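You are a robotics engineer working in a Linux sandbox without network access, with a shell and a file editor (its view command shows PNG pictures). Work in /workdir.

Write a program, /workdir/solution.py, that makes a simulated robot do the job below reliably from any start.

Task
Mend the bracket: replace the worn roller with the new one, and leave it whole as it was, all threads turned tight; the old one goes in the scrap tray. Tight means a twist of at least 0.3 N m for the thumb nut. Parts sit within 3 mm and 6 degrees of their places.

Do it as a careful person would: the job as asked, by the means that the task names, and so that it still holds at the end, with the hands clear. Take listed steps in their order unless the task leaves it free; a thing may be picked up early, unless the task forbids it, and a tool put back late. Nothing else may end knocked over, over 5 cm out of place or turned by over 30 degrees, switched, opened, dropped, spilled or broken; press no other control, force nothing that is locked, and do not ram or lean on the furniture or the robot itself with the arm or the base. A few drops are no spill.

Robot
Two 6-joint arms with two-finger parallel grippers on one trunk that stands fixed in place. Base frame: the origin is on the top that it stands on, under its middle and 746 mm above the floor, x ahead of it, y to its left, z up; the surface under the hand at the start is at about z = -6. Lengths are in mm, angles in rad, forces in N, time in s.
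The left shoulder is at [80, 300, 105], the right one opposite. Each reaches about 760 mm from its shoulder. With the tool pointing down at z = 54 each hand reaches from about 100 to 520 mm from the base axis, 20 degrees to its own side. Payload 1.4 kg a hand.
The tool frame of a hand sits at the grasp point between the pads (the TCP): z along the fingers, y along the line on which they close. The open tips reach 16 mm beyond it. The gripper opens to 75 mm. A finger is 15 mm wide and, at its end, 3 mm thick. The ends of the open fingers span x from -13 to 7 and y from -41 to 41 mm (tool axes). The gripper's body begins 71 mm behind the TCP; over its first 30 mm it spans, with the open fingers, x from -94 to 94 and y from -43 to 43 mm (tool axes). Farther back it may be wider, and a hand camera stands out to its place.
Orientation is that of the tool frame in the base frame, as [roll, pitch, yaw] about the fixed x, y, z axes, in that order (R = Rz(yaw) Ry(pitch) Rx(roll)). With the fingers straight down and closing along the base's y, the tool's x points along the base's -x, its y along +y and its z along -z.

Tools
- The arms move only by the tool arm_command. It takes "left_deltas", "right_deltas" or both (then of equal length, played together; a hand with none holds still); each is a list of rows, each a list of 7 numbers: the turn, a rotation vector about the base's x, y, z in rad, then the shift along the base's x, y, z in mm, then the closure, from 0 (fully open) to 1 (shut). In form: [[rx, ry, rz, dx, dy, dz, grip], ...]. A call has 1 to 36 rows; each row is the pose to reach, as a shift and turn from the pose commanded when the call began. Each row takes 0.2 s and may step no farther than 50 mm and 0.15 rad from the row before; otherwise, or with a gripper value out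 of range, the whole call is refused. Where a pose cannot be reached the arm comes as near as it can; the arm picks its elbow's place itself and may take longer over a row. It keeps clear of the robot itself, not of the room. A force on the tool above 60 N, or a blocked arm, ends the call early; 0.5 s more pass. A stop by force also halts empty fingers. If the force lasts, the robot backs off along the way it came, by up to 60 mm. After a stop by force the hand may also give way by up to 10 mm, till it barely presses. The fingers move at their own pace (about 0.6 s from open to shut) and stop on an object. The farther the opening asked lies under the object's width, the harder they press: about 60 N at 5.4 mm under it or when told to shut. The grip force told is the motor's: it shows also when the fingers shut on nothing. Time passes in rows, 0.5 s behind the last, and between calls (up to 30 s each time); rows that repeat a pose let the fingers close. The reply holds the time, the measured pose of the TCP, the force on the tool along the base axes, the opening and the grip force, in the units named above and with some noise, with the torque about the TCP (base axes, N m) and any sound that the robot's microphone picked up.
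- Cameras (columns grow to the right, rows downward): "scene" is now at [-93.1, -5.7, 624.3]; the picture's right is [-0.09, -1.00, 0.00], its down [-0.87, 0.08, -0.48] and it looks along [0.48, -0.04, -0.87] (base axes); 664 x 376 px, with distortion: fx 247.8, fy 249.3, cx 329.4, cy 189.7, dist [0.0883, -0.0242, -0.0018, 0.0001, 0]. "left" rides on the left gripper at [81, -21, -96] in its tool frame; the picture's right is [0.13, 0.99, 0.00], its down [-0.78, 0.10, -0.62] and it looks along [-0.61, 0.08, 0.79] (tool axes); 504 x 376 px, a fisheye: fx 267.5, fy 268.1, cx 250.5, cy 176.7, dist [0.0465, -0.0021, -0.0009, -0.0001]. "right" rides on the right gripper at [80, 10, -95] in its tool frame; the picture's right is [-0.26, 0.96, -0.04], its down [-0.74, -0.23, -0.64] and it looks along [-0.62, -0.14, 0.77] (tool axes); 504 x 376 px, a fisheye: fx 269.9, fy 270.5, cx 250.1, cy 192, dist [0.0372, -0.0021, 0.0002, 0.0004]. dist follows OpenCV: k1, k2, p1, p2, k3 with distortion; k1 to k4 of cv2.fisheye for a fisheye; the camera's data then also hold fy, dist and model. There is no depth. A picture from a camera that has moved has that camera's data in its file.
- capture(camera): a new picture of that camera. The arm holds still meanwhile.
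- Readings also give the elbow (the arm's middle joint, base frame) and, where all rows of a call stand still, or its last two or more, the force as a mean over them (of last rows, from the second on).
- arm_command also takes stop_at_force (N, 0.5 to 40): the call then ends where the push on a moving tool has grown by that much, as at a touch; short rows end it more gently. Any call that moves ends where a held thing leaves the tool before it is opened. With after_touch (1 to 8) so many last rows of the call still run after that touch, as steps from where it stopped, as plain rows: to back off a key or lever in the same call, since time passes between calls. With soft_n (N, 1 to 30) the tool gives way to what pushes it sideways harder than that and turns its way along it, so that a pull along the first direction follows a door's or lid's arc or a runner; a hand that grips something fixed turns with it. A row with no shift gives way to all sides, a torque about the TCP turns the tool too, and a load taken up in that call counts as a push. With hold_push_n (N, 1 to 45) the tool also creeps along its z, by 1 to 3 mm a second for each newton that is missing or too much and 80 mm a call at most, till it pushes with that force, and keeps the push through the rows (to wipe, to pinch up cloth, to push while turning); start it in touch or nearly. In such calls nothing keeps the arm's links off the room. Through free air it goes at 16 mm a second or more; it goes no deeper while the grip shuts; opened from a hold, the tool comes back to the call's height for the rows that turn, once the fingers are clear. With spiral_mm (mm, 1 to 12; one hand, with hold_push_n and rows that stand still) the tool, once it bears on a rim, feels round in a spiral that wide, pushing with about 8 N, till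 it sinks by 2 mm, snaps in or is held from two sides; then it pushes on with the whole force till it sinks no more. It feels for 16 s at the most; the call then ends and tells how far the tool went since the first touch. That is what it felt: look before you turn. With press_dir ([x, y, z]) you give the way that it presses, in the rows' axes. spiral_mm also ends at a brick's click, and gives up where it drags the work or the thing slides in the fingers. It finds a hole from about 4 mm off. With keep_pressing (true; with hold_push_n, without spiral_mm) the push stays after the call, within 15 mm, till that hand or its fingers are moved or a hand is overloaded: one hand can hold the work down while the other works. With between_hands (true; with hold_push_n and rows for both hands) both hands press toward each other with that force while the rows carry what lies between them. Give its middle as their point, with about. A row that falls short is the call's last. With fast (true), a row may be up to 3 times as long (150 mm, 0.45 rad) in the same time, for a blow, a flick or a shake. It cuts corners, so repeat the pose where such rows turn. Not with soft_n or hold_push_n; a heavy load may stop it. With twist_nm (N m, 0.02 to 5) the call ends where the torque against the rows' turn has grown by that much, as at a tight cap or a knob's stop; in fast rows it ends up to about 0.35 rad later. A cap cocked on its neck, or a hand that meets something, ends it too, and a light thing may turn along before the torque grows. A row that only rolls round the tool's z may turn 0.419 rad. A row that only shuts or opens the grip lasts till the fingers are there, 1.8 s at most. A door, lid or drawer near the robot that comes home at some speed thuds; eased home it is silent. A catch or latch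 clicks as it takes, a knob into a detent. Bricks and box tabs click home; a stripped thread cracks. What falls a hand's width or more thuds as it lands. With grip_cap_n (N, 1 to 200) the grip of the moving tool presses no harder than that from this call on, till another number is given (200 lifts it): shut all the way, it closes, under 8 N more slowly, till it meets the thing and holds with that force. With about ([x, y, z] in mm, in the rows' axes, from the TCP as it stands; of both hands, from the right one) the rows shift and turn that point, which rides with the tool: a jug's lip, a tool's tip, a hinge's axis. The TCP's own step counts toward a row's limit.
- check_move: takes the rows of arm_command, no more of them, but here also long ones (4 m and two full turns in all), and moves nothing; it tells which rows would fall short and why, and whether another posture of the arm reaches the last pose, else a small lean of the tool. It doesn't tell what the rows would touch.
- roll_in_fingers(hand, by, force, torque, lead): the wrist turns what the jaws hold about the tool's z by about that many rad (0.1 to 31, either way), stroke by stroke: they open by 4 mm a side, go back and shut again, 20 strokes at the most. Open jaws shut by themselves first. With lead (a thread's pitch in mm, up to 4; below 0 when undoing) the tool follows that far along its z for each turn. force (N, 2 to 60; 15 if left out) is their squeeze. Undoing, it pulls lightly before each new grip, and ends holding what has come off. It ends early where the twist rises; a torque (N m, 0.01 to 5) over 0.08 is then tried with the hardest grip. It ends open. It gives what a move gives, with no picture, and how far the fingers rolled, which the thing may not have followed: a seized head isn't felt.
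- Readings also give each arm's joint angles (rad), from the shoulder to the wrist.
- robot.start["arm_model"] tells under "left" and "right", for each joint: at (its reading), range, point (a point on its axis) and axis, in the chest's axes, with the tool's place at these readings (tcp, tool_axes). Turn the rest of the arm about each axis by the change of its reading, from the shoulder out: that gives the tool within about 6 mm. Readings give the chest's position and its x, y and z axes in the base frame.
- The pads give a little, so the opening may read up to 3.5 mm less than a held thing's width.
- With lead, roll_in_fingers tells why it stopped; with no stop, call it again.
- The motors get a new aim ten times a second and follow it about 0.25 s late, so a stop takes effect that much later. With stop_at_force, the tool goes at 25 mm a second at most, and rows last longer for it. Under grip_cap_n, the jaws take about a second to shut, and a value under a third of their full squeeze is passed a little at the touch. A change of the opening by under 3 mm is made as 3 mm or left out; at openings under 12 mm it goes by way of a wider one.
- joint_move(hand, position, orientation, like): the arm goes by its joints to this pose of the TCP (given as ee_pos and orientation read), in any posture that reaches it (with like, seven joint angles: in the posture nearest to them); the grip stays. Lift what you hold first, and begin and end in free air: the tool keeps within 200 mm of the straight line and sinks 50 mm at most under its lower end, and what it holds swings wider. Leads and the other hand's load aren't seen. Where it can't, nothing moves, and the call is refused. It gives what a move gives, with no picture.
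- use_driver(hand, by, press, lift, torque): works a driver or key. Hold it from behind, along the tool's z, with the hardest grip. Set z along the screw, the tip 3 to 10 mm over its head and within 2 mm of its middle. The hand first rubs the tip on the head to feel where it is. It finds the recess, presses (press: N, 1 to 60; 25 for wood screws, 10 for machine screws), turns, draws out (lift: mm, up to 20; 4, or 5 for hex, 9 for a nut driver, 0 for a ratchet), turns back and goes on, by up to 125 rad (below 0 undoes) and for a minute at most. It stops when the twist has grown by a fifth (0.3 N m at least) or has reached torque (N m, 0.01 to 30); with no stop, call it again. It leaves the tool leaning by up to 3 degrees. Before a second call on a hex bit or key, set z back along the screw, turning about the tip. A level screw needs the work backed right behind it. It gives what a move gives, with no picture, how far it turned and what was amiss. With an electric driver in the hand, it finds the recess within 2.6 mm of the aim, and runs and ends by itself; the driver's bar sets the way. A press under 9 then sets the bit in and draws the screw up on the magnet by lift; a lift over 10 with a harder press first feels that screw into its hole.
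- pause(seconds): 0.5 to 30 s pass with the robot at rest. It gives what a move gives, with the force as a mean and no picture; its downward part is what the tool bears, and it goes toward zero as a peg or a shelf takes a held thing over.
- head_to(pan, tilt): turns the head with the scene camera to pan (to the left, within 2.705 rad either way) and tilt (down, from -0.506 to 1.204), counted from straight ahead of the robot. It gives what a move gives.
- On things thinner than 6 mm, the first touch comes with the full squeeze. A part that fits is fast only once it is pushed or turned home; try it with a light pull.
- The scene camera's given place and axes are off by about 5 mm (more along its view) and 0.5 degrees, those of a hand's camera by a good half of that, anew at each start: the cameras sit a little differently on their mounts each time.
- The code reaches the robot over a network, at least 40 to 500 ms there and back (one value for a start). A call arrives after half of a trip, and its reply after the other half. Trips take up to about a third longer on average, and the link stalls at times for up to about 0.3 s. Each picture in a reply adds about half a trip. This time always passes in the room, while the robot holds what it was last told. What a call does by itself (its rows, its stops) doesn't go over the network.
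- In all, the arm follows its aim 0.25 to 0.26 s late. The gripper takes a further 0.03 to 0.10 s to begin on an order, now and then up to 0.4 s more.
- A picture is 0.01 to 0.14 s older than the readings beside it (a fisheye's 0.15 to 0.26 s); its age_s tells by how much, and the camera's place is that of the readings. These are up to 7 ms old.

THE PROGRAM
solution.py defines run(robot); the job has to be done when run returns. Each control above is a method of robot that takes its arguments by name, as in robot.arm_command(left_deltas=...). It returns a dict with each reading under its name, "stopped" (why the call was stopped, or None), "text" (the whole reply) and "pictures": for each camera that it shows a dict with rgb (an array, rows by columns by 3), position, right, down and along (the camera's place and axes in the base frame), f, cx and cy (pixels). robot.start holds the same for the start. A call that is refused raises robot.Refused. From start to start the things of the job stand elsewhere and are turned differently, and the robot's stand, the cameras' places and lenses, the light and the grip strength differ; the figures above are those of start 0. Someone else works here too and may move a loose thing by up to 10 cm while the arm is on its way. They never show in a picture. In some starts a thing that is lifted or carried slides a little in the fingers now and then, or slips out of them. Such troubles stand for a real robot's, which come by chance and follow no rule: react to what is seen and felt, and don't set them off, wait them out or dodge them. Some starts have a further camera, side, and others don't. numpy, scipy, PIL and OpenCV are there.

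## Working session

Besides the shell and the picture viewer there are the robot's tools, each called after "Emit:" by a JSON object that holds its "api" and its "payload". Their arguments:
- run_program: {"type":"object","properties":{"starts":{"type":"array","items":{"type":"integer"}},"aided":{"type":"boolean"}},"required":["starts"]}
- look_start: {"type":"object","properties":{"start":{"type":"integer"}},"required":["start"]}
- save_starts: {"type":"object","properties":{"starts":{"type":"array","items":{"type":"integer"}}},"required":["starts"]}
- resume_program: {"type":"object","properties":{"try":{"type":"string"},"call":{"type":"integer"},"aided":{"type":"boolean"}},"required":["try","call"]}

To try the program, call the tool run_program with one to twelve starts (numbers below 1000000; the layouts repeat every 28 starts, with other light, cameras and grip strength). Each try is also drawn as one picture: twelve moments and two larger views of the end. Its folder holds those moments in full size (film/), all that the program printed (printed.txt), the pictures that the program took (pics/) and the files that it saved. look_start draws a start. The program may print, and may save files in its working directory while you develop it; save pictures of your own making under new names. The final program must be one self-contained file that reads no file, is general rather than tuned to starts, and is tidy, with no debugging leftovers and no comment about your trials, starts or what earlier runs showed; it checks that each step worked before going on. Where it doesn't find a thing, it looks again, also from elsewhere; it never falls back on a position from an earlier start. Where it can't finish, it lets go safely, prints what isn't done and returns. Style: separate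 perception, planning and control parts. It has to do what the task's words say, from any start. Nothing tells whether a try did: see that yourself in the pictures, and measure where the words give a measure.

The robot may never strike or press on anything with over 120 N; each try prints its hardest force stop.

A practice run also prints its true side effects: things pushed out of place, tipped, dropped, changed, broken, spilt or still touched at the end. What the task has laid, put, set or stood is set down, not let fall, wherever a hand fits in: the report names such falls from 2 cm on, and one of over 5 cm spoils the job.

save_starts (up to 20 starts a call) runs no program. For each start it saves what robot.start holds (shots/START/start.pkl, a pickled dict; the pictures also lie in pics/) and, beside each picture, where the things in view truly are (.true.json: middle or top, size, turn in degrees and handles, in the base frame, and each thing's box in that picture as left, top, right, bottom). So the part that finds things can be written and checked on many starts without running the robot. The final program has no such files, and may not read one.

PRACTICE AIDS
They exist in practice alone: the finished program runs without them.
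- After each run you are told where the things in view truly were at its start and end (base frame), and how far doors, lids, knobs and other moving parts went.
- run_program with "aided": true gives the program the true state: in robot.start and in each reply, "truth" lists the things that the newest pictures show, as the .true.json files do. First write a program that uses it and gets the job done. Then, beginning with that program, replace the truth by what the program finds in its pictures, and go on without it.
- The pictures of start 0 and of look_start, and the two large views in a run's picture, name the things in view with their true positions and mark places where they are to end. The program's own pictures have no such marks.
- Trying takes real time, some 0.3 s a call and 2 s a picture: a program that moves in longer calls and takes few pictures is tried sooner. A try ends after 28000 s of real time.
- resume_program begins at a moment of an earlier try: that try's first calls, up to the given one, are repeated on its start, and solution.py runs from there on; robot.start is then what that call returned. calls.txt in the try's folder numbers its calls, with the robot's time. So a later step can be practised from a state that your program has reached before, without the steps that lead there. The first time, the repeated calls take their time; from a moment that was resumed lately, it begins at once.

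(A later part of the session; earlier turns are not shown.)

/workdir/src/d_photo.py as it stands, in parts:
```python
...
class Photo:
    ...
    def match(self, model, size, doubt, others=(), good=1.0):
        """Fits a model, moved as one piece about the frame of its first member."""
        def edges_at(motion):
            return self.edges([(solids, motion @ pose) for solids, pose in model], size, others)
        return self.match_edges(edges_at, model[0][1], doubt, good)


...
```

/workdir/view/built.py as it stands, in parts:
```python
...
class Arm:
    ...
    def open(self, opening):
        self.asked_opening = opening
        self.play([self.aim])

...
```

View /workdir/runs/049_start277/film.png

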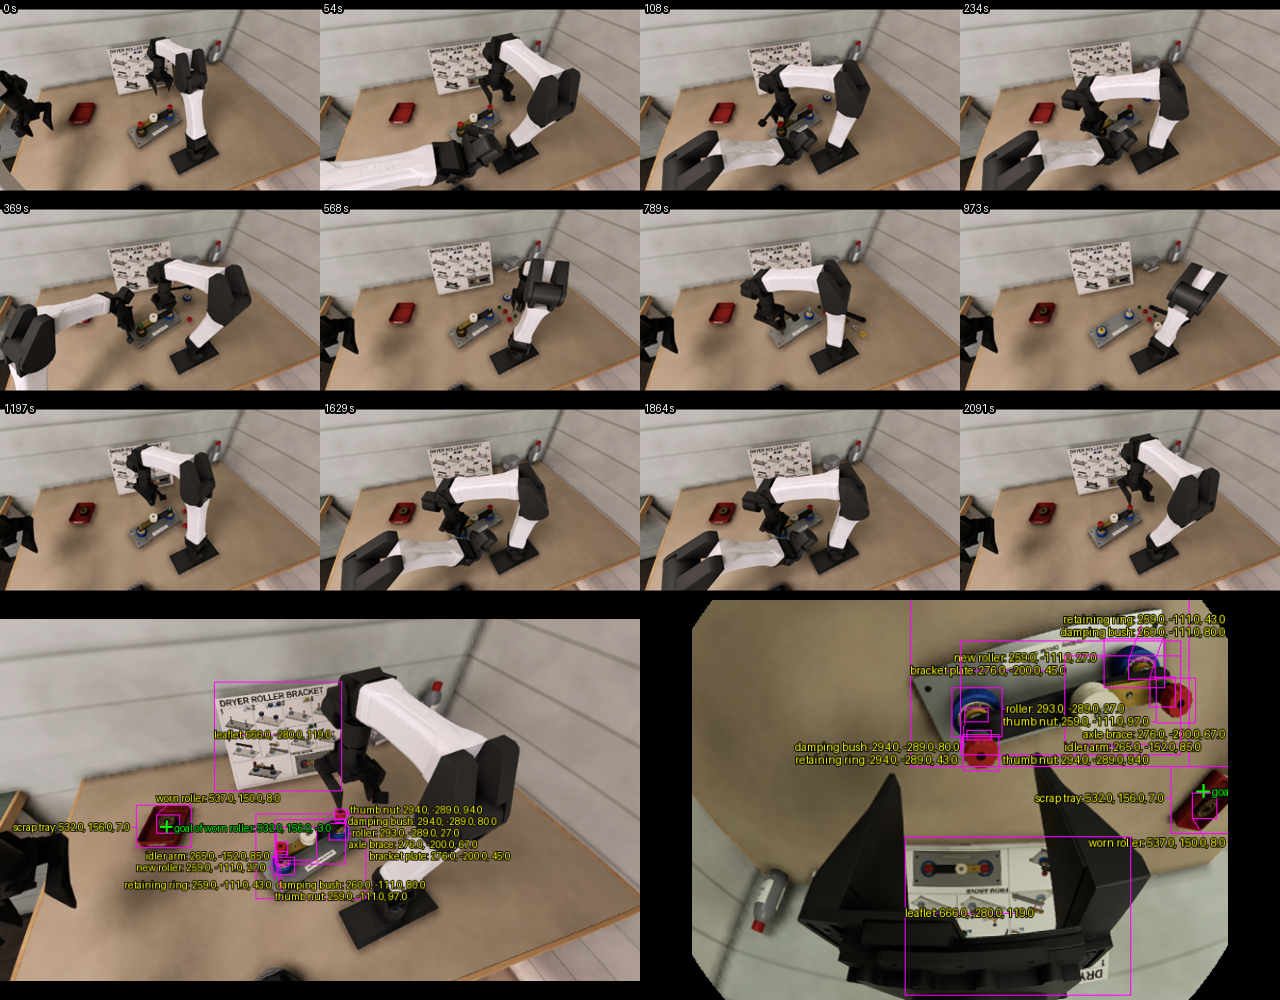

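```bash
cd /workdir && sed -n 812,845p runs/049_start277/trace.txt | cut -c1-200; sed -n 326,352p src/n_job.py; for r in runs/04[1349]_*; do grep -h "match \[_m<look_at_bracket" $r/trace.txt | awk -v r=$r '{split($5,a,"="); q=a[2]+0; if(q<m||m==0)m=q; if(q<0.7)c++; n++} END{print r, n, m, c+0}'; done
```

```text
 749 play [move<pick_up<fetch] r tips [208.  -25.2  24.5] err [ 1.   0.1  3.6  7.   9.8 -0.5] F [-0.1, 0.2, -0.8] Tz -0.02 g 18.7 o 27.0 part [208.5 -24.6  16.6]
 750 play [travel<_dropping<go_to_rest] r tips [ 99.1 -42.1 188.2] err [ -1.   -1.5   0.5  -0.5 -60.1  -0.2] F [1.1, 0.0, 0.7] Tz 0.03 g 18.8 o 27.0 part [ 99.4 -40.8 180.5]
 752 play [travel<_dropping<hover] l tips [-519.9   79.2  188.8] err [ -1.8  -0.1  -0.    1.2 -93.3   1.5] F [0.1, -0.4, 0.2] Tz -0.01 g 0.0 o 75.0
 753 play [travel<_dropping<hover] l tips [-158.2   33.2  154.5] err [ 2.2  2.  -0.2 -4.8  3.  -2. ] F [-0.7, 1.0, -0.2] Tz 0.02 g 0.1 o 75.0
 754 match [_m<look_at_bracket<look_at_bracket] n=653 q=0.93 [ 0.6 -1.2 -0.3  0.1  0.  -0.1]
 755 play [move<touch_plate<plate_held] l tips [-127.6   45.8  154.5] err [ 0.4  1.   0.4  3.  -2.2 -5.2] F [1.8, -1.8, 2.1] Tz 0.02 g 0.0 o 50.0
 756 play [move<touch_plate<plate_held] l tips [-126.5   45.2   47.1] err [-0.  -0.7 -1.8  1.2 -1.6 -3.3] F [1.4, -0.4, 0.5] Tz 0.0 g 0.1 o 15.2
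 757 match [_m<look_at_bracket<look_at_bracket] n=620 q=0.89 [-0.5 -0.3 -0.8  0.   0.1 -0. ]
 758 play [move<touch_plate<plate_held] l tips [-126.6   45.2   28.9] err [ 0.  -0.5 -1.6  1.6 -3.1 -1.8] F [0.6, -0.3, 0.9] Tz 0.02 g 0.1 o 15.2
 760 play [move<touch_plate<plate_held] l tips [-125.3   44.8   20.6] err [-0.6 -2.4 -4.2  2.4 -1.5 -3.2] F [-0.3, 0.7, 2.1] Tz -0.02 g 0.4 o 15.2
 761 play [bear_down<plate_held<__enter__] l tips [-127.3   43.8   17.5] err [ 1.6 -0.4 -2.1 -7.8  0.1 10.5] F [1.0, -1.8, 17.3] Tz 0.0 g 0.1 o 14.6
 762 play [travel<_dropping<hover] r tips [ 94.9  -0.9 131.5] err [ 0.1 -0.  -0.6 -0.2 -6.8  0.3] F [0.6, -0.5, 0.3] Tz 0.03 g 18.5 o 27.0 part [ 95.   -0.1 123.7]
 763 match [_m<look_at_bracket<look_at_bracket] n=555 q=0.77 [-0.8  0.2 -0.1  0.   0.   0.1]
 763 match [_m<gauge<line_up] n=39 q=1.00 [ 0.6 -0.2  0.5  0.1  0.  -0. ]
 763 gauge True r tips [ 95.7  -1.3 131.7] err [ 0.2 -0.2 -0.8 -0.5 -6.2  1.2] F [0.6, -0.5, 0.3] Tz 0.03 g 18.5 o 27.0 part [ 96.1   0.2 124.3]
 763 match [_m<match_on_post<missing_under] n=32 q=0.86 [ 0.2 -0.1  0.7  0.   0.   0. ]
 764 play [move<line_up<put_on_post] r tips [ 94.4  -1.7 121. ] err [ 0.3  0.1  1.4 -2.1 -3.9  0.9] F [0.2, 1.0, 0.1] Tz 0.03 g 18.6 o 27.0 part [ 94.9  -0.2 113.6]
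 765 match [_m<look_at_bracket<look_at_bracket] n=547 q=0.77 [ 0.   0.1 -0.   0.   0.  -0.1]
 765 match [_m<gauge<line_up] n=39 q=0.99 [-0.4  0.2  0.4  0.   0.3 -0. ]
 765 gauge True r tips [ 95.2  -2.  121.4] err [ 0.6 -0.8  1.  -1.6 -2.2  2.7] F [0.2, 1.0, 0.1] Tz 0.03 g 18.6 o 27.0 part [ 95.5  -0.7 114.1]
 766 play [move<line_up<put_on_post] r tips [ 94.5  -2.  118.3] err [ 0.7  0.   1.  -1.7 -1.3  2.1] F [0.3, 0.3, -0.4] Tz 0.03 g 18.8 o 27.0 part [ 94.8  -0.7 111. ]
 767 play [settle<line_up<put_on_post] r tips [ 94.2  -2.3 118.5] err [ 1.1  0.4  0.7 -1.7 -0.3  0.1] F [-2.1, -0.1, -1.3] Tz 0.02 g 18.3 o 27.0 part [ 94.5  -1.1 111.2]
 768 play [settle<line_up<put_on_post] r tips [ 94.8  -1.4 119.5] err [ 0.1 -0.1 -0.2  3.4 -0.3  0.1] F [-2.1, 0.0, -0.9] Tz 0.04 g 17.7 o 27.0 part [ 95.1  -0.1 112.2]
 769 play [move<push_to<slide_down] r tips [ 94.2   0.  115.3] err [-1.2  0.7 -0.5  3.5 -0.3  0.1] F [0.4, -0.4, 0.8] Tz -0.01 g 18.5 o 27.0 part [ 94.5   1.3 108. ]
 770 play [push_to<slide_down<put_on_post] r tips [ 94.9  -0.1 113. ] err [-1.2 -0.   1.7  4.4 -0.3  1.1] F [0.1, -0.5, -0.4] Tz 0.0 g 18.5 o 27.0 part [ 95.2   1.2 105.7]
 771 play [move<push_to<slide_down] r tips [ 94.7   0.3 109.8] err [-1.5  0.2 -1.2  3.4 -2.3  2.1] F [2.5, -0.3, 3.0] Tz 0.02 g 18.3 o 27.0 part [ 95.1   1.6 102.5]
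 772 play [push_to<slide_down<put_on_post] r tips [ 95.1   0.4 109.6] err [-1.6 -0.2 -1.   2.3 -3.2  0.2] F [0.8, 0.8, 3.0] Tz 0.02 g 18.8 o 27.0 part [ 95.5   1.7 102.3]
 773 play [move<slide_down<put_on_post] r tips [ 95.2  -0.1 109.7] err [-1.2 -0.3 -2.6  2.3 -3.2  0.2] F [-0.1, 0.4, 2.4] Tz 0.03 g 18.3 o 27.0 part [ 95.5   1.2 102.4]
 774 play [turn_nut<screw_on<install] r tips [ 93.8   1.1 109. ] err [  0.    0.7  -2.2   7.2 -10.2  -7.7] F [-0.1, -0.8, 2.2] Tz 0.02 g 17.9 o 27.0 part [ 95.2   0.7 101.7]
 775 play [open<let_go<release] r tips [ 94.1   1.  109. ] err [ -0.2   0.7  -2.2   9.2 -10.2  -7.7] F [0.1, -1.1, 1.1] Tz 0.02 g 0.2 o 41.0
 776 play [turn_nut<regrip_nut<screw_on] r tips [ 96.3  -0.2 106.7] err [  0.   -0.1   0.   -6.3 -11.4   0.6] F [0.9, 0.4, 0.7] Tz 0.02 g 0.0 o 41.0
 777 match [_m<look_at_bracket<look_at_bracket] n=395 q=0.84 [-0.1  0.5 -0.2  0.  -0.  -0. ]
 778 play [move<regrip_nut<screw_on] r tips [ 94.5  -0.2 110.1] err [-0.4  0.2  1.3 -7.5 -7.  -4.5] F [-1.7, -0.5, -0.2] Tz 0.01 g 0.1 o 41.0
 779 play [shut<grip<regrip_nut] r tips [ 94.5   0.3 110.4] err [-0.5 -0.3  1.  -9.5 -7.  -1.5] F [0.3, -0.2, 0.9] Tz -0.04 g 19.2 o 27.0
            helper.move(now(press, -3), 3)
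        return way

    def bear_down(self):
        helper = self.helper
        helper.play([helper.aim + helper.lead_for(-UP * force) for force in np.linspace(0, HOLDING_FORCE, 9)])

    @contextlib.contextmanager
    def plate_held(self, part):
        """Has the helper press the plate down while the worker is at a part, and gives the way to work on it."""
        way, helper = self.touch_plate(part), self.helper
        self.bear_down()
        self.holding = True
        try:
            yield way
        finally:
            self.holding = False
            self.get_clear(self.worker)
            self.go_to_rest(self.worker)
            self.ease_off(helper)
            self.go_to_rest(helper)

    def get_clear(self, arm):
        """Lets go of a held part that is still on its post."""
        part = arm.load
        if part and self.height_of(part) < POST_TOP - 2 and self.scene.over_plate(tips_of(arm.tool)):
            self.release(part, rise=max(UNSEATED, self.height_of(part) - SEATS[NUT]) if part.kind is NUT else UNSEATED)
runs/041_start234 108 0.74 0
runs/041_start235 110 0.72 0
runs/041_start236 96 0.64 8
runs/041_start237 102 0.8 0
runs/041_start238 97 0.72 0
runs/041_start239 89 0.77 0
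runs/041_start240 109 0.76 0
runs/041_start241 87 0.66 1
runs/041_start242 102 0.72 0
runs/041_start243 94 0.79 0
runs/041_start244 128 0.56 3
runs/041_start245 99 0.16 1
runs/043_start246 107 0.74 0
runs/043_start247 50 0.68 1
runs/043_start248 34 0.68 1
runs/043_start249 100 0.67 4
runs/043_start250 48 0.69 1
runs/043_start251 111 0.73 0
runs/043_start252 35 0.73 0
runs/043_start253 35 0.79 0
runs/043_start254 33 0.8 0
runs/043_start255 37 0.77 0
runs/043_start256 100 0.75 0
runs/043_start257 113 0.73 0
runs/044_start258   0
runs/044_start259   0
runs/049_start270 48 0.69 1
runs/049_start271 70 0.77 0
runs/049_start272 62 0.55 3
runs/049_start273 100 0.68 1
runs/049_start274 108 0.75 0
runs/049_start275 126 0.76 0
runs/049_start276 90 0.7 0
runs/049_start277 132 0.57 27
runs/049_start278 51 0.72 0
runs/049_start279 58 0.82 0
runs/049_start280 102 0.74 0
runs/049_start281 66 0.77 0grep: runs/044_start258/trace.txt: No such file or directory
grep: runs/044_start259/trace.txt: No such file or directory
```

```bash
cd /workdir && python - <<'E'
import re,glob,collections
d=collections.defaultdict(list)
for f in sorted(glob.glob('runs/0[24][0-9]_*/trace.txt')):
    step=None; last=None
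    for l in open(f):
        if l.startswith('== step'): step=' '.join(l.split()[2:7]).split(' call')[0]
        m=re.match(r' (\d+) match \[_m<match_on_post<height_over_seat\] n=(\d+) q=([\d.]+)',l)
        if m and m[1]!=last:
            last=m[1]; d[step].append((float(m[3]),int(m[2]),f.split('/')[1],m[1]))
for k,v in d.items():
    if 'fit' in k:
        v.sort(); print(k,len(v),'median',v[len(v)//2][0],[(a,b,c[:3]+c[9:],e) for a,b,c,e in v if 0.3<a<0.62][:14])
E
```

```text
9 fit the new roller 75 median 0.98 []
10 fit the retaining ring 61 median 0.9 []
11 fit the spacer 64 median 0.86 [(0.33, 18, '049275', '699'), (0.6, 20, '043249', '656')]
12 fit the axle brace 59 median 0.88 []
13 fit the idler arm 64 median 0.87 []
14 fit the bush 63 median 0.91 [(0.61, 18, '041241', '628')]
15 fit the bush 74 median 0.74 [(0.39, 20, '049271', '1256'), (0.39, 21, '049271', '903'), (0.4, 20, '049271', '1091'), (0.41, 20, '049271', '1465'), (0.41, 20, '049271', '917'), (0.46, 20, '049271', '919'), (0.49, 20, '049271', '905'), (0.51, 40, '027210', '698'), (0.58, 20, '041238', '758')]
16 fit the thumb nut 64 median 0.92 [(0.6, 50, '02367', '1352')]
17 fit the thumb nut 54 median 0.92 []
```

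```bash
cd /workdir && cat src/m_arm.py; sed -n 305,328p src/n_job.py
```

```text
# ======================================================================================
# Control: one arm
# ======================================================================================

class Arm:
    """Moves one hand to true poses and keeps track of what its motors were last told."""

    ROW_SHIFT, ROW_TURN, ROWS = 40.0, 0.14, 36
    JOINT_MARGIN = 0.025
    STIFFNESS = np.array([80.0, 80.0, 80.0, 10.0, 10.0, 5.0])  # N m / rad

    def __init__(self, robot, side, calibration):
        self.robot, self.side, self.calibration = robot, side, calibration
        self.chain = calibration.chains[side]
        self.foot = self.chain.foot
        self.stated_mount = inv(self.chain.rest_tool) @ stated_pose(robot.start["pictures"][side])
        self._read(robot.start)
        self.aim, self.asked_opening = self.angles, self.opening
        self.goal, self.trim, self.usual_trim = self.tool, np.zeros(6), np.zeros(6)
        self.rest, self.swing_radius = drawn_in(self, 0.0), DRAWN_IN
        self.load, self.sounds, self.other = None, "", None
        self.fell_short = self.aim_is_unsure = False

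    def _read(self, reply):
        def reading(name):
            return reply[f"{self.side}_{name}"]
        pose = pose_of(reading("ee_pos"), Rotation.from_euler("xyz", reading("orientation")).as_rotvec())
        coarse = np.array(reading("joint angles"))[JOINTS]
        fine = self.chain.inverse(pose, coarse)
        self.angles = coarse if fine is None else fine
        self.opening, self.squeeze, self.twist = reading("opening"), reading("grip_force"), reading("torque")[2]

    @property
    def tool(self):
        return self.calibration.tool(self.side, self.angles)

    @property
    def is_crowded(self):
        return gap_between(self.balls(), self.other.balls()) < 100

    def picture(self):
        picture = self.robot.capture(camera=self.side)["pictures"][self.side]
        self.angles = self.chain.inverse(stated_pose(picture) @ inv(self.stated_mount), self.angles)
        return picture

    def reach(self, tool):
        """Joint readings for a true tool pose, leant outward about the fingertips as far as the wrist needs."""
        axis = np.cross(tool[:3, 2], along(bearing(tips_of(tool) - self.foot)) - UP / 2)
        axis, lean, angles = axis / norm(axis), 0.0, None
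        while lean < 1.3:
            angles = self.calibration.angles_for(self.side, turned(tool, axis * lean, tips_of(tool)), angles)
            excess = 0.3 if angles is None else angles[3] - self.chain.limits[3, 1] + self.JOINT_MARGIN
            if excess < 0.003:
                return angles
            lean += excess / 3
        raise Trouble("a pose is out of the arm's reach")

    def misfit(self, tool):
        """By how much a pose would take a joint too near to its limit."""
        angles = self.calibration.angles_for(self.side, tool)
        return 9.0 if angles is None else max(0.0, 2 * self.JOINT_MARGIN - self.chain.slack(angles))

    def _accepts(self, tools, others=()):
        try:
            rows = self._rows(map(self.reach, tools))
            rows.update(self.other._rows(map(self.other.reach, others)) if others else {})
        except Trouble:
            return False
        return "every row is in reach" in self.robot.check_move(**rows)["text"]

    def route(self, start, end):
        """A few poses on the way that the hand travels from a start to above an end."""
        return [start] + self.arc(self.overhead(start), self.overhead(end))[::-4][::-1]

    def may_go(self, *tools):
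        """Whether the robot takes these poses, and the way to them, to be clear of itself."""
        return self._accepts(self.route(self.goal, tools[0]) + list(tools))

    def may_go_beside(self, rest, tools, other_tool):
        """The same, once the other hand has gone to a pose while this one waits at a rest."""
        first = self.other.route(self.other.goal, other_tool) + [other_tool]
        then = self.route(rest, tools[0]) + tools
        return self._accepts([rest] * len(first) + then, first + [other_tool] * len(then))

    def leeway(self, start, end):
        """Whether the robot allows the way between two high poses, and its gap to the other arm, up to an ample one."""
        others, tools = self.other.balls(), [start] + self.arc(start, end)
        gap = min(gap_between(self.balls(tool, FULL_OPENING), others) for tool in tools)
        return self._accepts([raised(tool, -10) for tool in tools[:self.ROWS]]), min(gap, 18)

    def balls(self, tool=None, opening=None):
        """Centres and radii of balls that cover the hand and the arm, as they are or with the tool at a pose."""
        angles = self.angles if tool is None else self.reach(tool)
        centres, radii = hand_balls(opening or self.opening, self.calibration.mounts[self.side])
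        pivots = self.chain.forward(angles)[1]
        links = np.vstack([np.linspace(a, b, 9) for a, b in zip(pivots[:3], pivots[1:])])
        return (np.vstack([apply(self.calibration.tool(self.side, angles), centres), links]),
                np.r_[radii, np.full(len(links), 42.0)])

    def _rows(self, steps):
        origin, rows, last = self.chain.forward(self.aim)[0], [], np.zeros(3)
        closure = float(np.clip(1 - self.asked_opening / FULL_OPENING, 0, 1))
        for angles in steps:
            pose = self.chain.forward(angles)[0]
            turn = turn_between(origin, pose)
            last = turn * (1 - 2 * np.pi / norm(turn)) if norm(turn - last) > np.pi else turn
            rows.append(np.r_[last, (pose - origin)[:3, 3], closure].tolist())
        return {f"{self.side}_deltas": rows}

    def _steps(self, stops, pace):
        """Joint readings, one for each row, that lead through the stops."""
        steps = [self.aim]
        for angles in stops:
            for count in itertools.count(1):
                between = np.linspace(steps[-1], angles, count + 1)
                poses = [self.chain.forward(a)[0] for a in between]
                moves = np.array([six_of(inv(a) @ b) for a, b in zip(poses, poses[1:])]).reshape(-1, 2, 3)
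                if (norm(moves, axis=2) / pace <= [self.ROW_SHIFT, self.ROW_TURN]).all():
                    break
            steps += list(between[1:])
        return steps[1:]

    def _command(self, steps, options):
        """Makes one call of the robot, and tells why it was stopped."""
        reply = self.robot.arm_command(**self._rows(steps), **options)
        self._read(reply)
        self.other._read(reply)
        self.calibration.arm_moved(self.side)
        self.sounds += "".join(line for line in reply["text"].splitlines() if line.startswith("heard"))
        self.aim, self.fell_short, part = steps[-1], "out of reach" in reply["text"], self.load
        if reply["stopped"]:  # both hands are now commanded to where they were, still under load, at the stop
            for arm in (self, self.other):
                arm.aim, arm.aim_is_unsure = arm.angles, True
        if part and (self.squeeze < 0.35 or self.opening < part.span * self.calibration.size - 7):
            self.goal = self.tool
            part.lose(self.tool @ part.grip)
            self.let_go()
            raise Trouble(f"the {part.name} slipped out of the fingers")
        return reply["stopped"] or ""

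    def play(self, stops, **options):
        """Goes through a list of joint readings. Tells whether a twist ended it."""
        steps = list(np.clip(stops, *self.chain.limits.T))
        while steps:
            steps = self._steps(steps, 2.2 if options.get("fast") else 1)
            stop, done = self._command(steps[:self.ROWS], options), self.ROWS
            if "left the tool" in stop:  # this is also told of a soft part that only gives way
                done = max(1, int(re.search(r"\d+", stop)[0]) - 1)
            elif stop:
                self.goal = self.tool
                if "twist" in stop or "torque" in stop:
                    return True
                raise Trouble(f"the {self.side} arm was {stop}")
            steps = steps[done:]
        return False

    def follow(self, tools, opening=None, **options):
        self.asked_opening = self.asked_opening if opening is None else opening
        stops = [self.reach(pose_of(self.trim[:3]) @ turned(tool, self.trim[3:], tips_of(tool))) for tool in tools]
        self.goal = tools[-1]
        twisted = self.play(stops, **options)
        if self.fell_short and np.abs(self.aim - self.angles).max() > 0.08:
            self.goal = self.tool
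            self.play([self.angles])
            raise Trouble(f"the {self.side} arm falls short of its goal")
        return twisted

    @staticmethod
    def line(start, end, step):
        shift, turn = tips_of(end) - tips_of(start), turn_between(start, end)
        count = int(max(norm(shift) / step, norm(turn) / 0.12)) + 1
        return [pose_of(shift * share) @ turned(start, turn * share, tips_of(start))
                for share in np.linspace(0, 1, count + 1)[1:]]

    def arc(self, start, end):
        """A way round the arm's foot, drawn in for a wide swing, that keeps the wrist's roll in its range."""
        def polar(tool):
            tips = tips_of(tool) - self.foot
            swing, heading = bearing(tips), heading_of(tool)
            slant = rotation(-UP * swing) @ turn_between(hand_pose(tips, heading), tool)
            return np.r_[norm(tips[:2]), swing, tips[2], wrap(heading - swing), slant]
        corners = [polar(start), polar(end)]
        if abs(corners[1][1] - corners[0][1]) > 0.45:
            radius = max(self.swing_radius, 240 * bool(self.load and not self.load.kind.is_round))
            corners[1:1] = [np.r_[min(corner[0], radius), corner[1:4], corner[4:] / 3] for corner in corners]
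        tools = []
        for first, last in zip(corners, corners[1:]):
            change = last - first
            count = np.ceil(max(norm(change[:3] * [1, max(first[0], last[0]), 1]) / 28,
                                norm([change[1] + change[3], *change[4:]]) / 0.125))
            for radius, swing, height, roll, *slant in np.linspace(first, last, int(count) + 1)[1:]:
                tips = self.foot + along(swing) * radius + UP * height
                tools.append(turned(hand_pose(tips, swing + roll), rotation(UP * swing) @ slant, tips))
        return tools

    def move(self, tool, step=10.0, opening=None):
        """Goes straight to a pose, by about step mm a row."""
        self.trim = (self.trim + self.usual_trim) / 2
        self.follow(self.line(self.goal, tool, step), opening)

    def overhead(self, tool):
        """The pose straight above this one at which the hand and its load pass over the bracket."""
        lowest = tips_of(tool)[2]
        if self.load:
            lowest = min(lowest, apply(tool @ self.load.grip, self.load.kind.hull * self.calibration.size)[:, 2].min())
        return raised(tool, max(0.0, CARRY - lowest))

    def travel(self, tool, opening=None):
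        """Goes up, across and down to a pose."""
        up, over = self.overhead(self.goal), self.overhead(tool)
        if self.aim_is_unsure:  # in free air the hand rests where it is commanded
            self.follow(self.line(self.goal, up, 20) + [up])
            self.aim, self.usual_trim, self.aim_is_unsure = self.angles, np.zeros(6), False
        elif opening is not None and (up - self.goal)[2, 3] > 30:
            self.move(up, 20)
        self.trim = self.usual_trim
        self.follow(self.line(self.goal, up, 20) + self.arc(up, over) + self.line(over, tool, 18) + [tool], opening)
        if not self.load and self.aim[3] > max(self.angles[3] + 0.03, self.chain.limits[3, 1] - 0.05):
            self.chain.limits[3, 1] = max(self.angles[3] + 0.005, 1.4)  # the wrist has met its stop early
        self.settle(8.0)

    def settle(self, tolerance, lever=0.0):
        """Trims the command till the hand rests near its goal. A lever makes its attitude count as well."""
        goal = self.calibration.tool(self.side, self.reach(self.goal))
        limit = np.array([4, 4, 6, 0.02, 0.02, 0.02])
        utmost = limit * (2 + 4 * abs(goal[2, 1]) * bool(self.load))  # a loaded hand sags most when it is on its side
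        for last in (False, False, False, True):
            miss = np.r_[tips_of(goal) - tips_of(self.tool), turn_between(self.tool, goal)]
            self.usual_trim = 0.8 * self.usual_trim + 0.2 * np.clip(self.trim + miss, -limit, limit)
            if last or norm(miss * [1, 1, 0.8, lever / 3, lever / 3, lever]) < tolerance:
                break
            self.trim = np.clip(self.trim + 0.7 * miss, -utmost, utmost)
            self.follow([self.goal])
        if norm(miss[:3]) > 10:
            self.goal, self.aim_is_unsure = self.tool, True
            raise Trouble(f"something is in the {self.side} hand's way")

    def lead_for(self, force, torque=(0, 0, 0)):
        """How far the motors' aim must lead the soft joints for the fingertips to exert a force and a torque."""
        tool, pivots, axes = self.chain.forward(self.angles)
        return (axes * (np.cross(tips_of(tool) - pivots, force) / 1000 + torque)).sum(1) / self.STIFFNESS

    def shut(self, squeeze, opening):
        self.asked_opening = max(0.0, opening)
        self.play([self.aim], grip_cap_n=squeeze)

    def open(self, opening):
        self.asked_opening = opening
        self.play([self.aim])

    def let_go(self):
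        part, self.load = self.load, None
        part.holder = None
        self.open(part.span + 12)


        part.holder.move(raised(part.holder.goal, -1.5))

    def touch_plate(self, part):
        """Sets the helper's fingertips on the plate. Returns a way to work on the part that stays free."""
        helper, scene = self.helper, self.scene
        back = inv(scene.calibration.bracket)

        def now(tool, height=0.0):
            return raised(scene.calibration.bracket @ back @ tool, height)
        self.make_way(helper)
        way, self.worker.rest, tools, press = self.planner.hold(self.worker, helper, part)
        with self.planner.trying(press):
            self.make_way(helper)
            self.hover(helper, lambda: now(pose_of(-100 * press[:3, 2] * [1, 1, 0]) @ press, CARRY), FULL_OPENING)
            helper.move(now(press, CARRY), 20, PRESS_OPENING)
            helper.move(now(press, 25), 15)
            self.look_at_bracket(helper)
            helper.move(now(press, 8), 6)
            helper.settle(2.0)
            if not self.worker.may_go(*map(now, tools)):
                raise Trouble("the hands would be in each other's way")
            helper.move(now(press, -3), 3)
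        return way
```

```bash
cd /workdir && grep -n "sticks" runs/*/trace.txt | cut -c1-160; grep -n "== step [78] " runs/049_start281/trace.txt | cut -c1-100; awk '/== step 7 /,/== step 8 /' runs/049_start281/trace.txt | cut -c1-190 | sed -n 10,75p
```

```text
runs/049_start281/trace.txt:442:While trying to take off the retaining ring: the retaining ring sticks on its post
runs/049_start281/trace.txt:508:While trying to take off the retaining ring: the retaining ring sticks on its post
373:== step 7 take off the retaining ring call 366 t 652.5 size 0.9279 bracket [ 318.87 -102.34  -62
551:== step 8 scrap the worn roller call 558 t 1011.4 size 0.9288 bracket [323.52 -96.11 -59.35]
 377 play [move<touch_plate<plate_held] l tips [-129.3  -40.1   24.9] err [ -0.8   3.8  -2.  -12.2  -1.1  -0.2] F [-0.7, -0.3, 1.6] Tz 0.0 g 0.2 o 13.8
 378 play [bear_down<plate_held<__enter__] l tips [-135.8  -41.4   14.7] err [ -1.1  -7.3  -0.3  17.2  -7.2 -38.1] F [0.8, -1.4, 14.8] Tz -0.04 g 0.0 o 12.7
 379 play [travel<_dropping<hover] r tips [-93.6   0.3 119.7] err [-0.5 -1.2 -1.6 -0.5 -0.1  2.2] F [0.1, 0.9, 0.0] Tz 0.04 g 0.2 o 44.7
 380 match [_m<look_at_bracket<look_at_bracket] n=577 q=0.98 [-0.3 -0.6 -0.1 -0.   0.   0. ]
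 381 play [move<reach_down_to<pull_off_ring] r tips [-94.5   0.2 119.7] err [-0.3 -0.4 -1.6 -0.4 -0.2  1.8] F [-0.3, -0.1, -0.4] Tz -0.02 g 0.0 o 44.7
 382 play [move<reach_down_to<pull_off_ring] r tips [-94.3   0.6  54.4] err [-0.6 -0.5 -2.8 -1.2 -2.5  4.7] F [-0.5, -0.6, 0.1] Tz 0.0 g 0.1 o 44.7
 383 play [settle<grip<pull_off_ring] r tips [-95.3  -0.1  52.3] err [ 0.1  0.3 -0.9 -1.1 -2.5  2.7] F [0.8, 0.1, 1.9] Tz 0.01 g 0.0 o 44.7
 384 play [shut<grip<pull_off_ring] r tips [-94.9  -0.2  48.9] err [ 0.2 -0.2  2.3 -0.5  2.8 -2.1] F [-0.4, 0.6, 0.4] Tz -0.07 g 37.2 o 25.5
 385 play [open<grip<pull_off_ring] r tips [-94.7  -0.2  48.9] err [ 0.1 -0.3  2.3 -0.4  2.6  1.9] F [1.0, 0.4, 0.0] Tz 0.0 g 0.0 o 43.4
 386 play [settle<grip<pull_off_ring] r tips [-94.9  -0.2  51. ] err [ 0.2 -0.1  0.4  1.7  2.5  1.9] F [0.5, 1.8, 1.0] Tz 0.01 g 0.0 o 43.4
 387 play [shut<grip<pull_off_ring] r tips [-95.2   0.1  51.7] err [-0.   0.2 -0.3  1.7  2.5  1.9] F [0.0, 0.3, 1.5] Tz -0.01 g 35.9 o 25.5
 388 play [pull_off_ring<remove<attempt] r tips [-95.4  -0.3  52.2] err [ 0.3  0.3 -0.7 -0.3  0.6 -0.2] F [0.0, -1.3, -3.4] Tz -0.04 g 36.6 o 25.5 part [-95.4  -0.3  48.9]
 389 play [pull_off_ring<remove<attempt] r tips [-95.6  -0.2  52.5] err [ 0.3  0.5 -1.  -0.2  0.5  0.8] F [0.6, 1.0, -3.8] Tz 0.01 g 36.5 o 25.5 part [-95.6  -0.2  49.2]
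 390 play [pull_off_ring<remove<attempt] r tips [-95.8  -0.5  52.7] err [ 0.6  0.6 -1.2  0.8  0.5 -0.2] F [0.8, -0.7, -5.5] Tz 0.02 g 36.7 o 25.5 part [-95.8  -0.6  49.4]
 391 play [pull_off_ring<remove<attempt] r tips [-95.5  -0.9  53.1] err [ 0.9  0.3 -1.6 -0.2  0.5  0.8] F [-1.3, -0.2, -8.1] Tz 0.07 g 35.9 o 25.5 part [-95.5  -0.9  49.9]
 392 play [pull_off_ring<remove<attempt] r tips [-95.1  -0.5  53.5] err [ 0.5 -0.  -1.9 -1.2  0.5  2.8] F [0.7, -1.0, -9.8] Tz -0.01 g 36.2 o 25.5 part [-95.1  -0.5  50.2]
 393 play [pull_off_ring<remove<attempt] r tips [-95.5  -0.6  53.6] err [ 0.6  0.4 -2.  -1.2  0.5  0.8] F [1.5, -1.3, -10.5] Tz -0.03 g 36.7 o 25.5 part [-95.5  -0.6  50.3]
 394 play [pull_off_ring<remove<attempt] r tips [-95.6  -0.8  54. ] err [ 0.9  0.4 -2.5 -0.2  3.4  3. ] F [-1.3, -1.1, -14.8] Tz -0.02 g 36.2 o 25.5 part [-95.6  -0.9  50.7]
 395 play [pull_off_ring<remove<attempt] r tips [-94.4  -0.1  54.8] err [-0.  -0.5 -3.1 -3.3  1.5  4.9] F [2.2, 1.4, -15.5] Tz 0.0 g 36.9 o 25.5 part [-94.5  -0.1  51.5]
 396 play [pull_off_ring<remove<attempt] r tips [-95.9  -0.8  55.2] err [ 0.9  0.7 -3.5 -7.2 -0.5  2.9] F [0.6, -0.5, -15.7] Tz 0.0 g 35.8 o 25.5 part [-95.9  -0.9  51.9]
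 397 play [pull_off_ring<remove<attempt] r tips [-96.1  -1.   55.6] err [ 1.1  0.8 -3.9 -7.1 -0.6  2.9] F [-1.2, -0.9, -17.7] Tz 0.02 g 36.8 o 25.5 part [-96.1  -1.   52.3]
 398 play [pull_off_ring<remove<attempt] r tips [-96.8  -0.8  57.8] err [ 1.1  1.5 -6.  -9.  -0.8  4.9] F [-0.1, -0.8, -17.3] Tz -0.01 g 35.6 o 25.5 part [-96.8  -0.9  54.5]
 399 play [move<draw_off<pull_off_ring] r tips [-94.8   0.7  53.3] err [-0.7 -0.1 19.2  6.6  4.5  2.9] F [-3.4, -2.5, -13.1] Tz -0.03 g 35.6 o 25.5 part [-94.8   0.7  50. ]
 400 play [wiggle<draw_off<pull_off_ring] r tips [-95.5   0.6  53.7] err [-0.4  0.6 18.8 18.3 18.3  0.2] F [-0.6, 1.4, -7.3] Tz -0.03 g 34.8 o 25.2 part [-95.5   0.5  50.4]
 401 play [move<draw_off<pull_off_ring] r tips [-95.    1.2  53.2] err [-1.1  0.2 15.5 20.2 18.4  0.2] F [1.1, 1.6, -4.7] Tz -0.04 g 35.3 o 25.2 part [-95.    1.1  49.9]
 402 play [wiggle<draw_off<pull_off_ring] r tips [-95.    1.   53.3] err [-0.9  0.1 15.4 15.4 13.5  0.1] F [0.3, 0.6, -5.8] Tz 0.01 g 35.0 o 25.2 part [-94.9   0.9  50. ]
 403 play [move<draw_off<pull_off_ring] r tips [-94.9   1.   53.3] err [-0.9  0.  15.  15.3 13.5  0.1] F [2.1, 0.7, -5.7] Tz 0.03 g 34.2 o 25.2 part [-94.8   0.9  50. ]
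 404 play [wiggle<draw_off<pull_off_ring] r tips [-96.    0.5  53.3] err [-0.3  1.  15.  12.5 11.3  1.1] F [1.6, 2.0, -6.8] Tz -0.03 g 34.2 o 25.2 part [-96.    0.4  50. ]
 405 play [move<draw_off<pull_off_ring] r tips [-95.5   0.7  53.2] err [-0.6  0.6 15.1 13.5 11.4  1.1] F [-0.2, 1.0, -5.4] Tz -0.06 g 34.3 o 25.2 part [-95.5   0.7  49.9]
 406 play [wiggle<draw_off<pull_off_ring] r tips [-95.4   0.8  53.3] err [-0.7  0.5 15.  17.4 13.4 -0.9] F [-0.2, -0.1, -6.1] Tz -0.04 g 34.2 o 25.2 part [-95.3   0.7  50. ]
 407 play [move<draw_off<pull_off_ring] r tips [-95.4   0.8  53.2] err [-0.7  0.5 15.1 17.4 13.4 -0.9] F [-0.3, -0.7, -8.3] Tz -0.03 g 33.8 o 25.0 part [-95.3   0.7  49.9]
 408 play [wiggle<draw_off<pull_off_ring] r tips [-95.6   0.8  53.3] err [-0.6  0.6 15.  15.4 13.4 -0.9] F [0.0, 0.2, -6.5] Tz -0.03 g 32.9 o 25.0 part [-95.5   0.7  50. ]
 409 play [move<draw_off<pull_off_ring] r tips [-95.3   0.8  53.2] err [-0.6  0.4 15.1 15.4 13.5 -0.9] F [0.3, 0.7, -4.9] Tz -0.04 g 32.4 o 25.0 part [-95.3   0.7  49.9]
 410 play [wiggle<draw_off<pull_off_ring] r tips [-94.9   1.4  53.6] err [-1.3  0.2 14.7 12.4 14.3  5.2] F [2.7, 2.1, -5.4] Tz -0.04 g 31.0 o 24.7 part [-94.9   1.3  50.3]
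 411 play [move<draw_off<pull_off_ring] r tips [-95.5   1.   53.4] err [-0.8  0.6 15.2 12.4 14.4  1.2] F [1.2, 1.6, -6.5] Tz -0.04 g 31.0 o 24.7 part [-95.5   0.9  50.1]
 412 play [wiggle<draw_off<pull_off_ring] r tips [-95.4   1.   53.4] err [-0.8  0.5 15.1 15.3 16.4  1.2] F [0.1, 0.8, -4.4] Tz -0.05 g 29.7 o 24.2 part [-95.3   0.9  50.1]
 413 play [move<draw_off<pull_off_ring] r tips [-95.2   1.   53.4] err [-0.9  0.4 15.  15.3 16.4  1.2] F [0.5, 0.1, -4.1] Tz 0.02 g 29.9 o 24.2 part [-95.2   0.9  50.1]
 414 play [wiggle<draw_off<pull_off_ring] r tips [-96.    0.5  53.2] err [-0.3  1.  15.2 17.5 11.4 -2. ] F [-1.2, -1.5, -6.6] Tz -0.03 g 42.0 o 24.2 part [-96.    0.4  49.9]
 415 play [move<draw_off<pull_off_ring] r tips [-95.    0.9  53.4] err [-0.8  0.2 14.8 15.4 11.5  0. ] F [1.0, 0.4, -5.8] Tz -0.02 g 42.0 o 24.2 part [-95.    0.8  50.1]
 416 play [wiggle<draw_off<pull_off_ring] r tips [-95.    0.8  53.4] err [-0.7  0.2 14.8 17.4 11.5 -1. ] F [0.4, -0.2, -4.7] Tz 0.0 g 41.7 o 24.2 part [-95.    0.7  50.1]
 417 play [move<draw_off<pull_off_ring] r tips [-95.    1.   53.4] err [-0.9  0.1 15.  15.4 11.5 -1. ] F [0.4, 1.0, -5.0] Tz -0.02 g 42.2 o 24.2 part [-94.9   0.9  50.1]
 418 play [wiggle<draw_off<pull_off_ring] r tips [-95.1   0.8  53.6] err [-0.7  0.3 14.8 17.4 11.5 -2. ] F [1.4, -0.4, -5.8] Tz -0.01 g 41.5 o 24.2 part [-95.1   0.8  50.3]
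 419 play [move<draw_off<pull_off_ring] r tips [-95.2   0.7  53.4] err [-0.6  0.3 15.2 17.4 11.5 -2. ] F [-0.3, -0.2, -6.0] Tz 0.0 g 42.1 o 24.2 part [-95.1   0.7  50.1]
 420 play [wiggle<draw_off<pull_off_ring] r tips [-95.    0.8  53.5] err [-0.8  0.2 15.1 17.3 13.5 -1.9] F [-0.2, 0.7, -3.9] Tz 0.01 g 41.6 o 24.2 part [-95.    0.8  50.2]
 421 play [move<draw_off<pull_off_ring] r tips [-94.9   0.8  53.5] err [-0.7  0.1 15.  17.3 13.6 -1.9] F [-0.2, 1.3, -4.3] Tz 0.01 g 41.4 o 24.2 part [-94.9   0.7  50.2]
 422 play [wiggle<draw_off<pull_off_ring] r tips [-95.1   1.   53.7] err [-0.9  0.3 14.9  8.2 16.6  0.4] F [1.7, 1.6, -6.6] Tz 0.0 g 41.4 o 23.9 part [-95.1   0.9  50.4]
 423 play [move<draw_off<pull_off_ring] r tips [-95.3   0.8  53.6] err [-0.7  0.4 15.1 10.2 16.5  0.3] F [0.2, -0.2, -5.2] Tz -0.04 g 41.1 o 23.9 part [-95.3   0.8  50.3]
 424 play [wiggle<draw_off<pull_off_ring] r tips [-95.1   0.9  53.7] err [-0.8  0.2 15.  13.3 13.6 -1.8] F [0.7, -0.1, -5.1] Tz 0.0 g 41.5 o 24.2 part [-95.    0.9  50.4]
 425 play [move<draw_off<pull_off_ring] r tips [-94.9   0.9  53.6] err [-0.8  0.1 15.1 15.3 12.6 -1.9] F [-0.1, -0.1, -4.4] Tz -0.01 g 41.2 o 24.2 part [-94.9   0.8  50.3]
 426 play [wiggle<draw_off<pull_off_ring] r tips [-94.7   1.1  53.8] err [-1.1 -0.1 14.9 15.3 13.6 -0.9] F [0.9, 0.0, -6.8] Tz -0.04 g 41.4 o 24.2 part [-94.6   1.   50.5]
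 427 play [move<draw_off<pull_off_ring] r tips [-94.8   1.   53.5] err [-0.9  0.  15.3 17.3 13.5 -0.9] F [-0.9, 0.6, -6.8] Tz -0.01 g 41.4 o 24.2 part [-94.8   0.9  50.2]
 428 play [wiggle<draw_off<pull_off_ring] r tips [-96.4   0.4  53.5] err [-0.1  1.3 15.3 15.5 13.4 -1.9] F [-0.5, -1.2, -8.6] Tz 0.03 g 41.5 o 24.2 part [-96.3   0.3  50.2]
 429 play [move<draw_off<pull_off_ring] r tips [-95.4   0.9  53.7] err [-0.8  0.5 14.8 15.4 11.5 -2. ] F [0.2, 0.6, -6.0] Tz -0.02 g 41.5 o 24.2 part [-95.3   0.9  50.4]
 430 play [wiggle<draw_off<pull_off_ring] r tips [-94.9   1.2  53.8] err [-1.2  0.1 14.7 15.4 11.5  0. ] F [1.3, 1.2, -6.8] Tz 0.0 g 41.3 o 24.2 part [-94.8   1.2  50.5]
 431 play [open<let_go<release] r tips [-94.9   0.3  63.9] err [-0.3 -0.1  5.3 10.7  0.7 -1.3] F [0.4, 0.1, 0.5] Tz -0.01 g 0.1 o 41.1
 436 play [move<travel<_dropping] r tips [-94.4  -0.7 140.6] err [ 0.5 -0.6 -0.5  3.9 -9.2 -0.7] F [-1.4, -0.8, -0.7] Tz 0.01 g 0.0 o 41.1
 437 play [travel<_dropping<go_to_rest] r tips [ 154.6 -164.6  193.7] err [ -0.3   0.1   0.1   3.8 -58.8  -6.1] F [0.7, -0.4, 0.5] Tz -0.01 g 0.0 o 74.9
 438 play [ease_off<plate_held<__exit__] l tips [-129.   -39.3   25.4] err [ -0.7   4.4  -2.1 -19.4   0.3  -5.7] F [0.5, -0.7, -0.7] Tz -0.05 g 0.0 o 13.8
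 439 play [move<travel<_dropping] l tips [-130.6  -39.3  136.7] err [-0.1 -2.4  1.9  4.4  2.3 -0.5] F [-0.1, -0.3, -1.1] Tz 0.02 g 0.2 o 13.8
 440 play [travel<_dropping<go_to_rest] l tips [-416.4  138.2  192.6] err [  -0.8    0.2    1.2   -3.1 -104.8    4.5] F [-0.3, -0.4, 0.1] Tz -0.02 g 0.0 o 74.9
While trying to take off the retaining ring: the retaining ring sticks on its post
 442 play [travel<_dropping<hover] l tips [-211.8  -42.   163.4] err [-0.3 -0.4 -0.1  2.3 -1.7 -8.3] F [0.2, 0.3, 0.5] Tz 0.0 g 0.1 o 74.9
 443 match [_m<look_at_bracket<look_at_bracket] n=482 q=0.85 [-1.5  3.3 -0.1  0.   0.   1.2]
 444 play [move<touch_plate<plate_held] l tips [-132.9  -39.9  160.8] err [-0.  -3.4  0.2  4.3 -2.9  4.1] F [-0.6, 0.2, -0.3] Tz 0.0 g 0.0 o 14.6
 445 play [move<touch_plate<plate_held] l tips [-130.4  -41.1   51.7] err [-1.5  0.8 -0.6 -4.8 -7.7  2.2] F [0.0, 0.1, 1.4] Tz 0.0 g 0.0 o 14.6
 446 match [_m<look_at_bracket<look_at_bracket] n=452 q=0.80 [-0.2  0.1  0.1  0.1 -0.   0.1]
```

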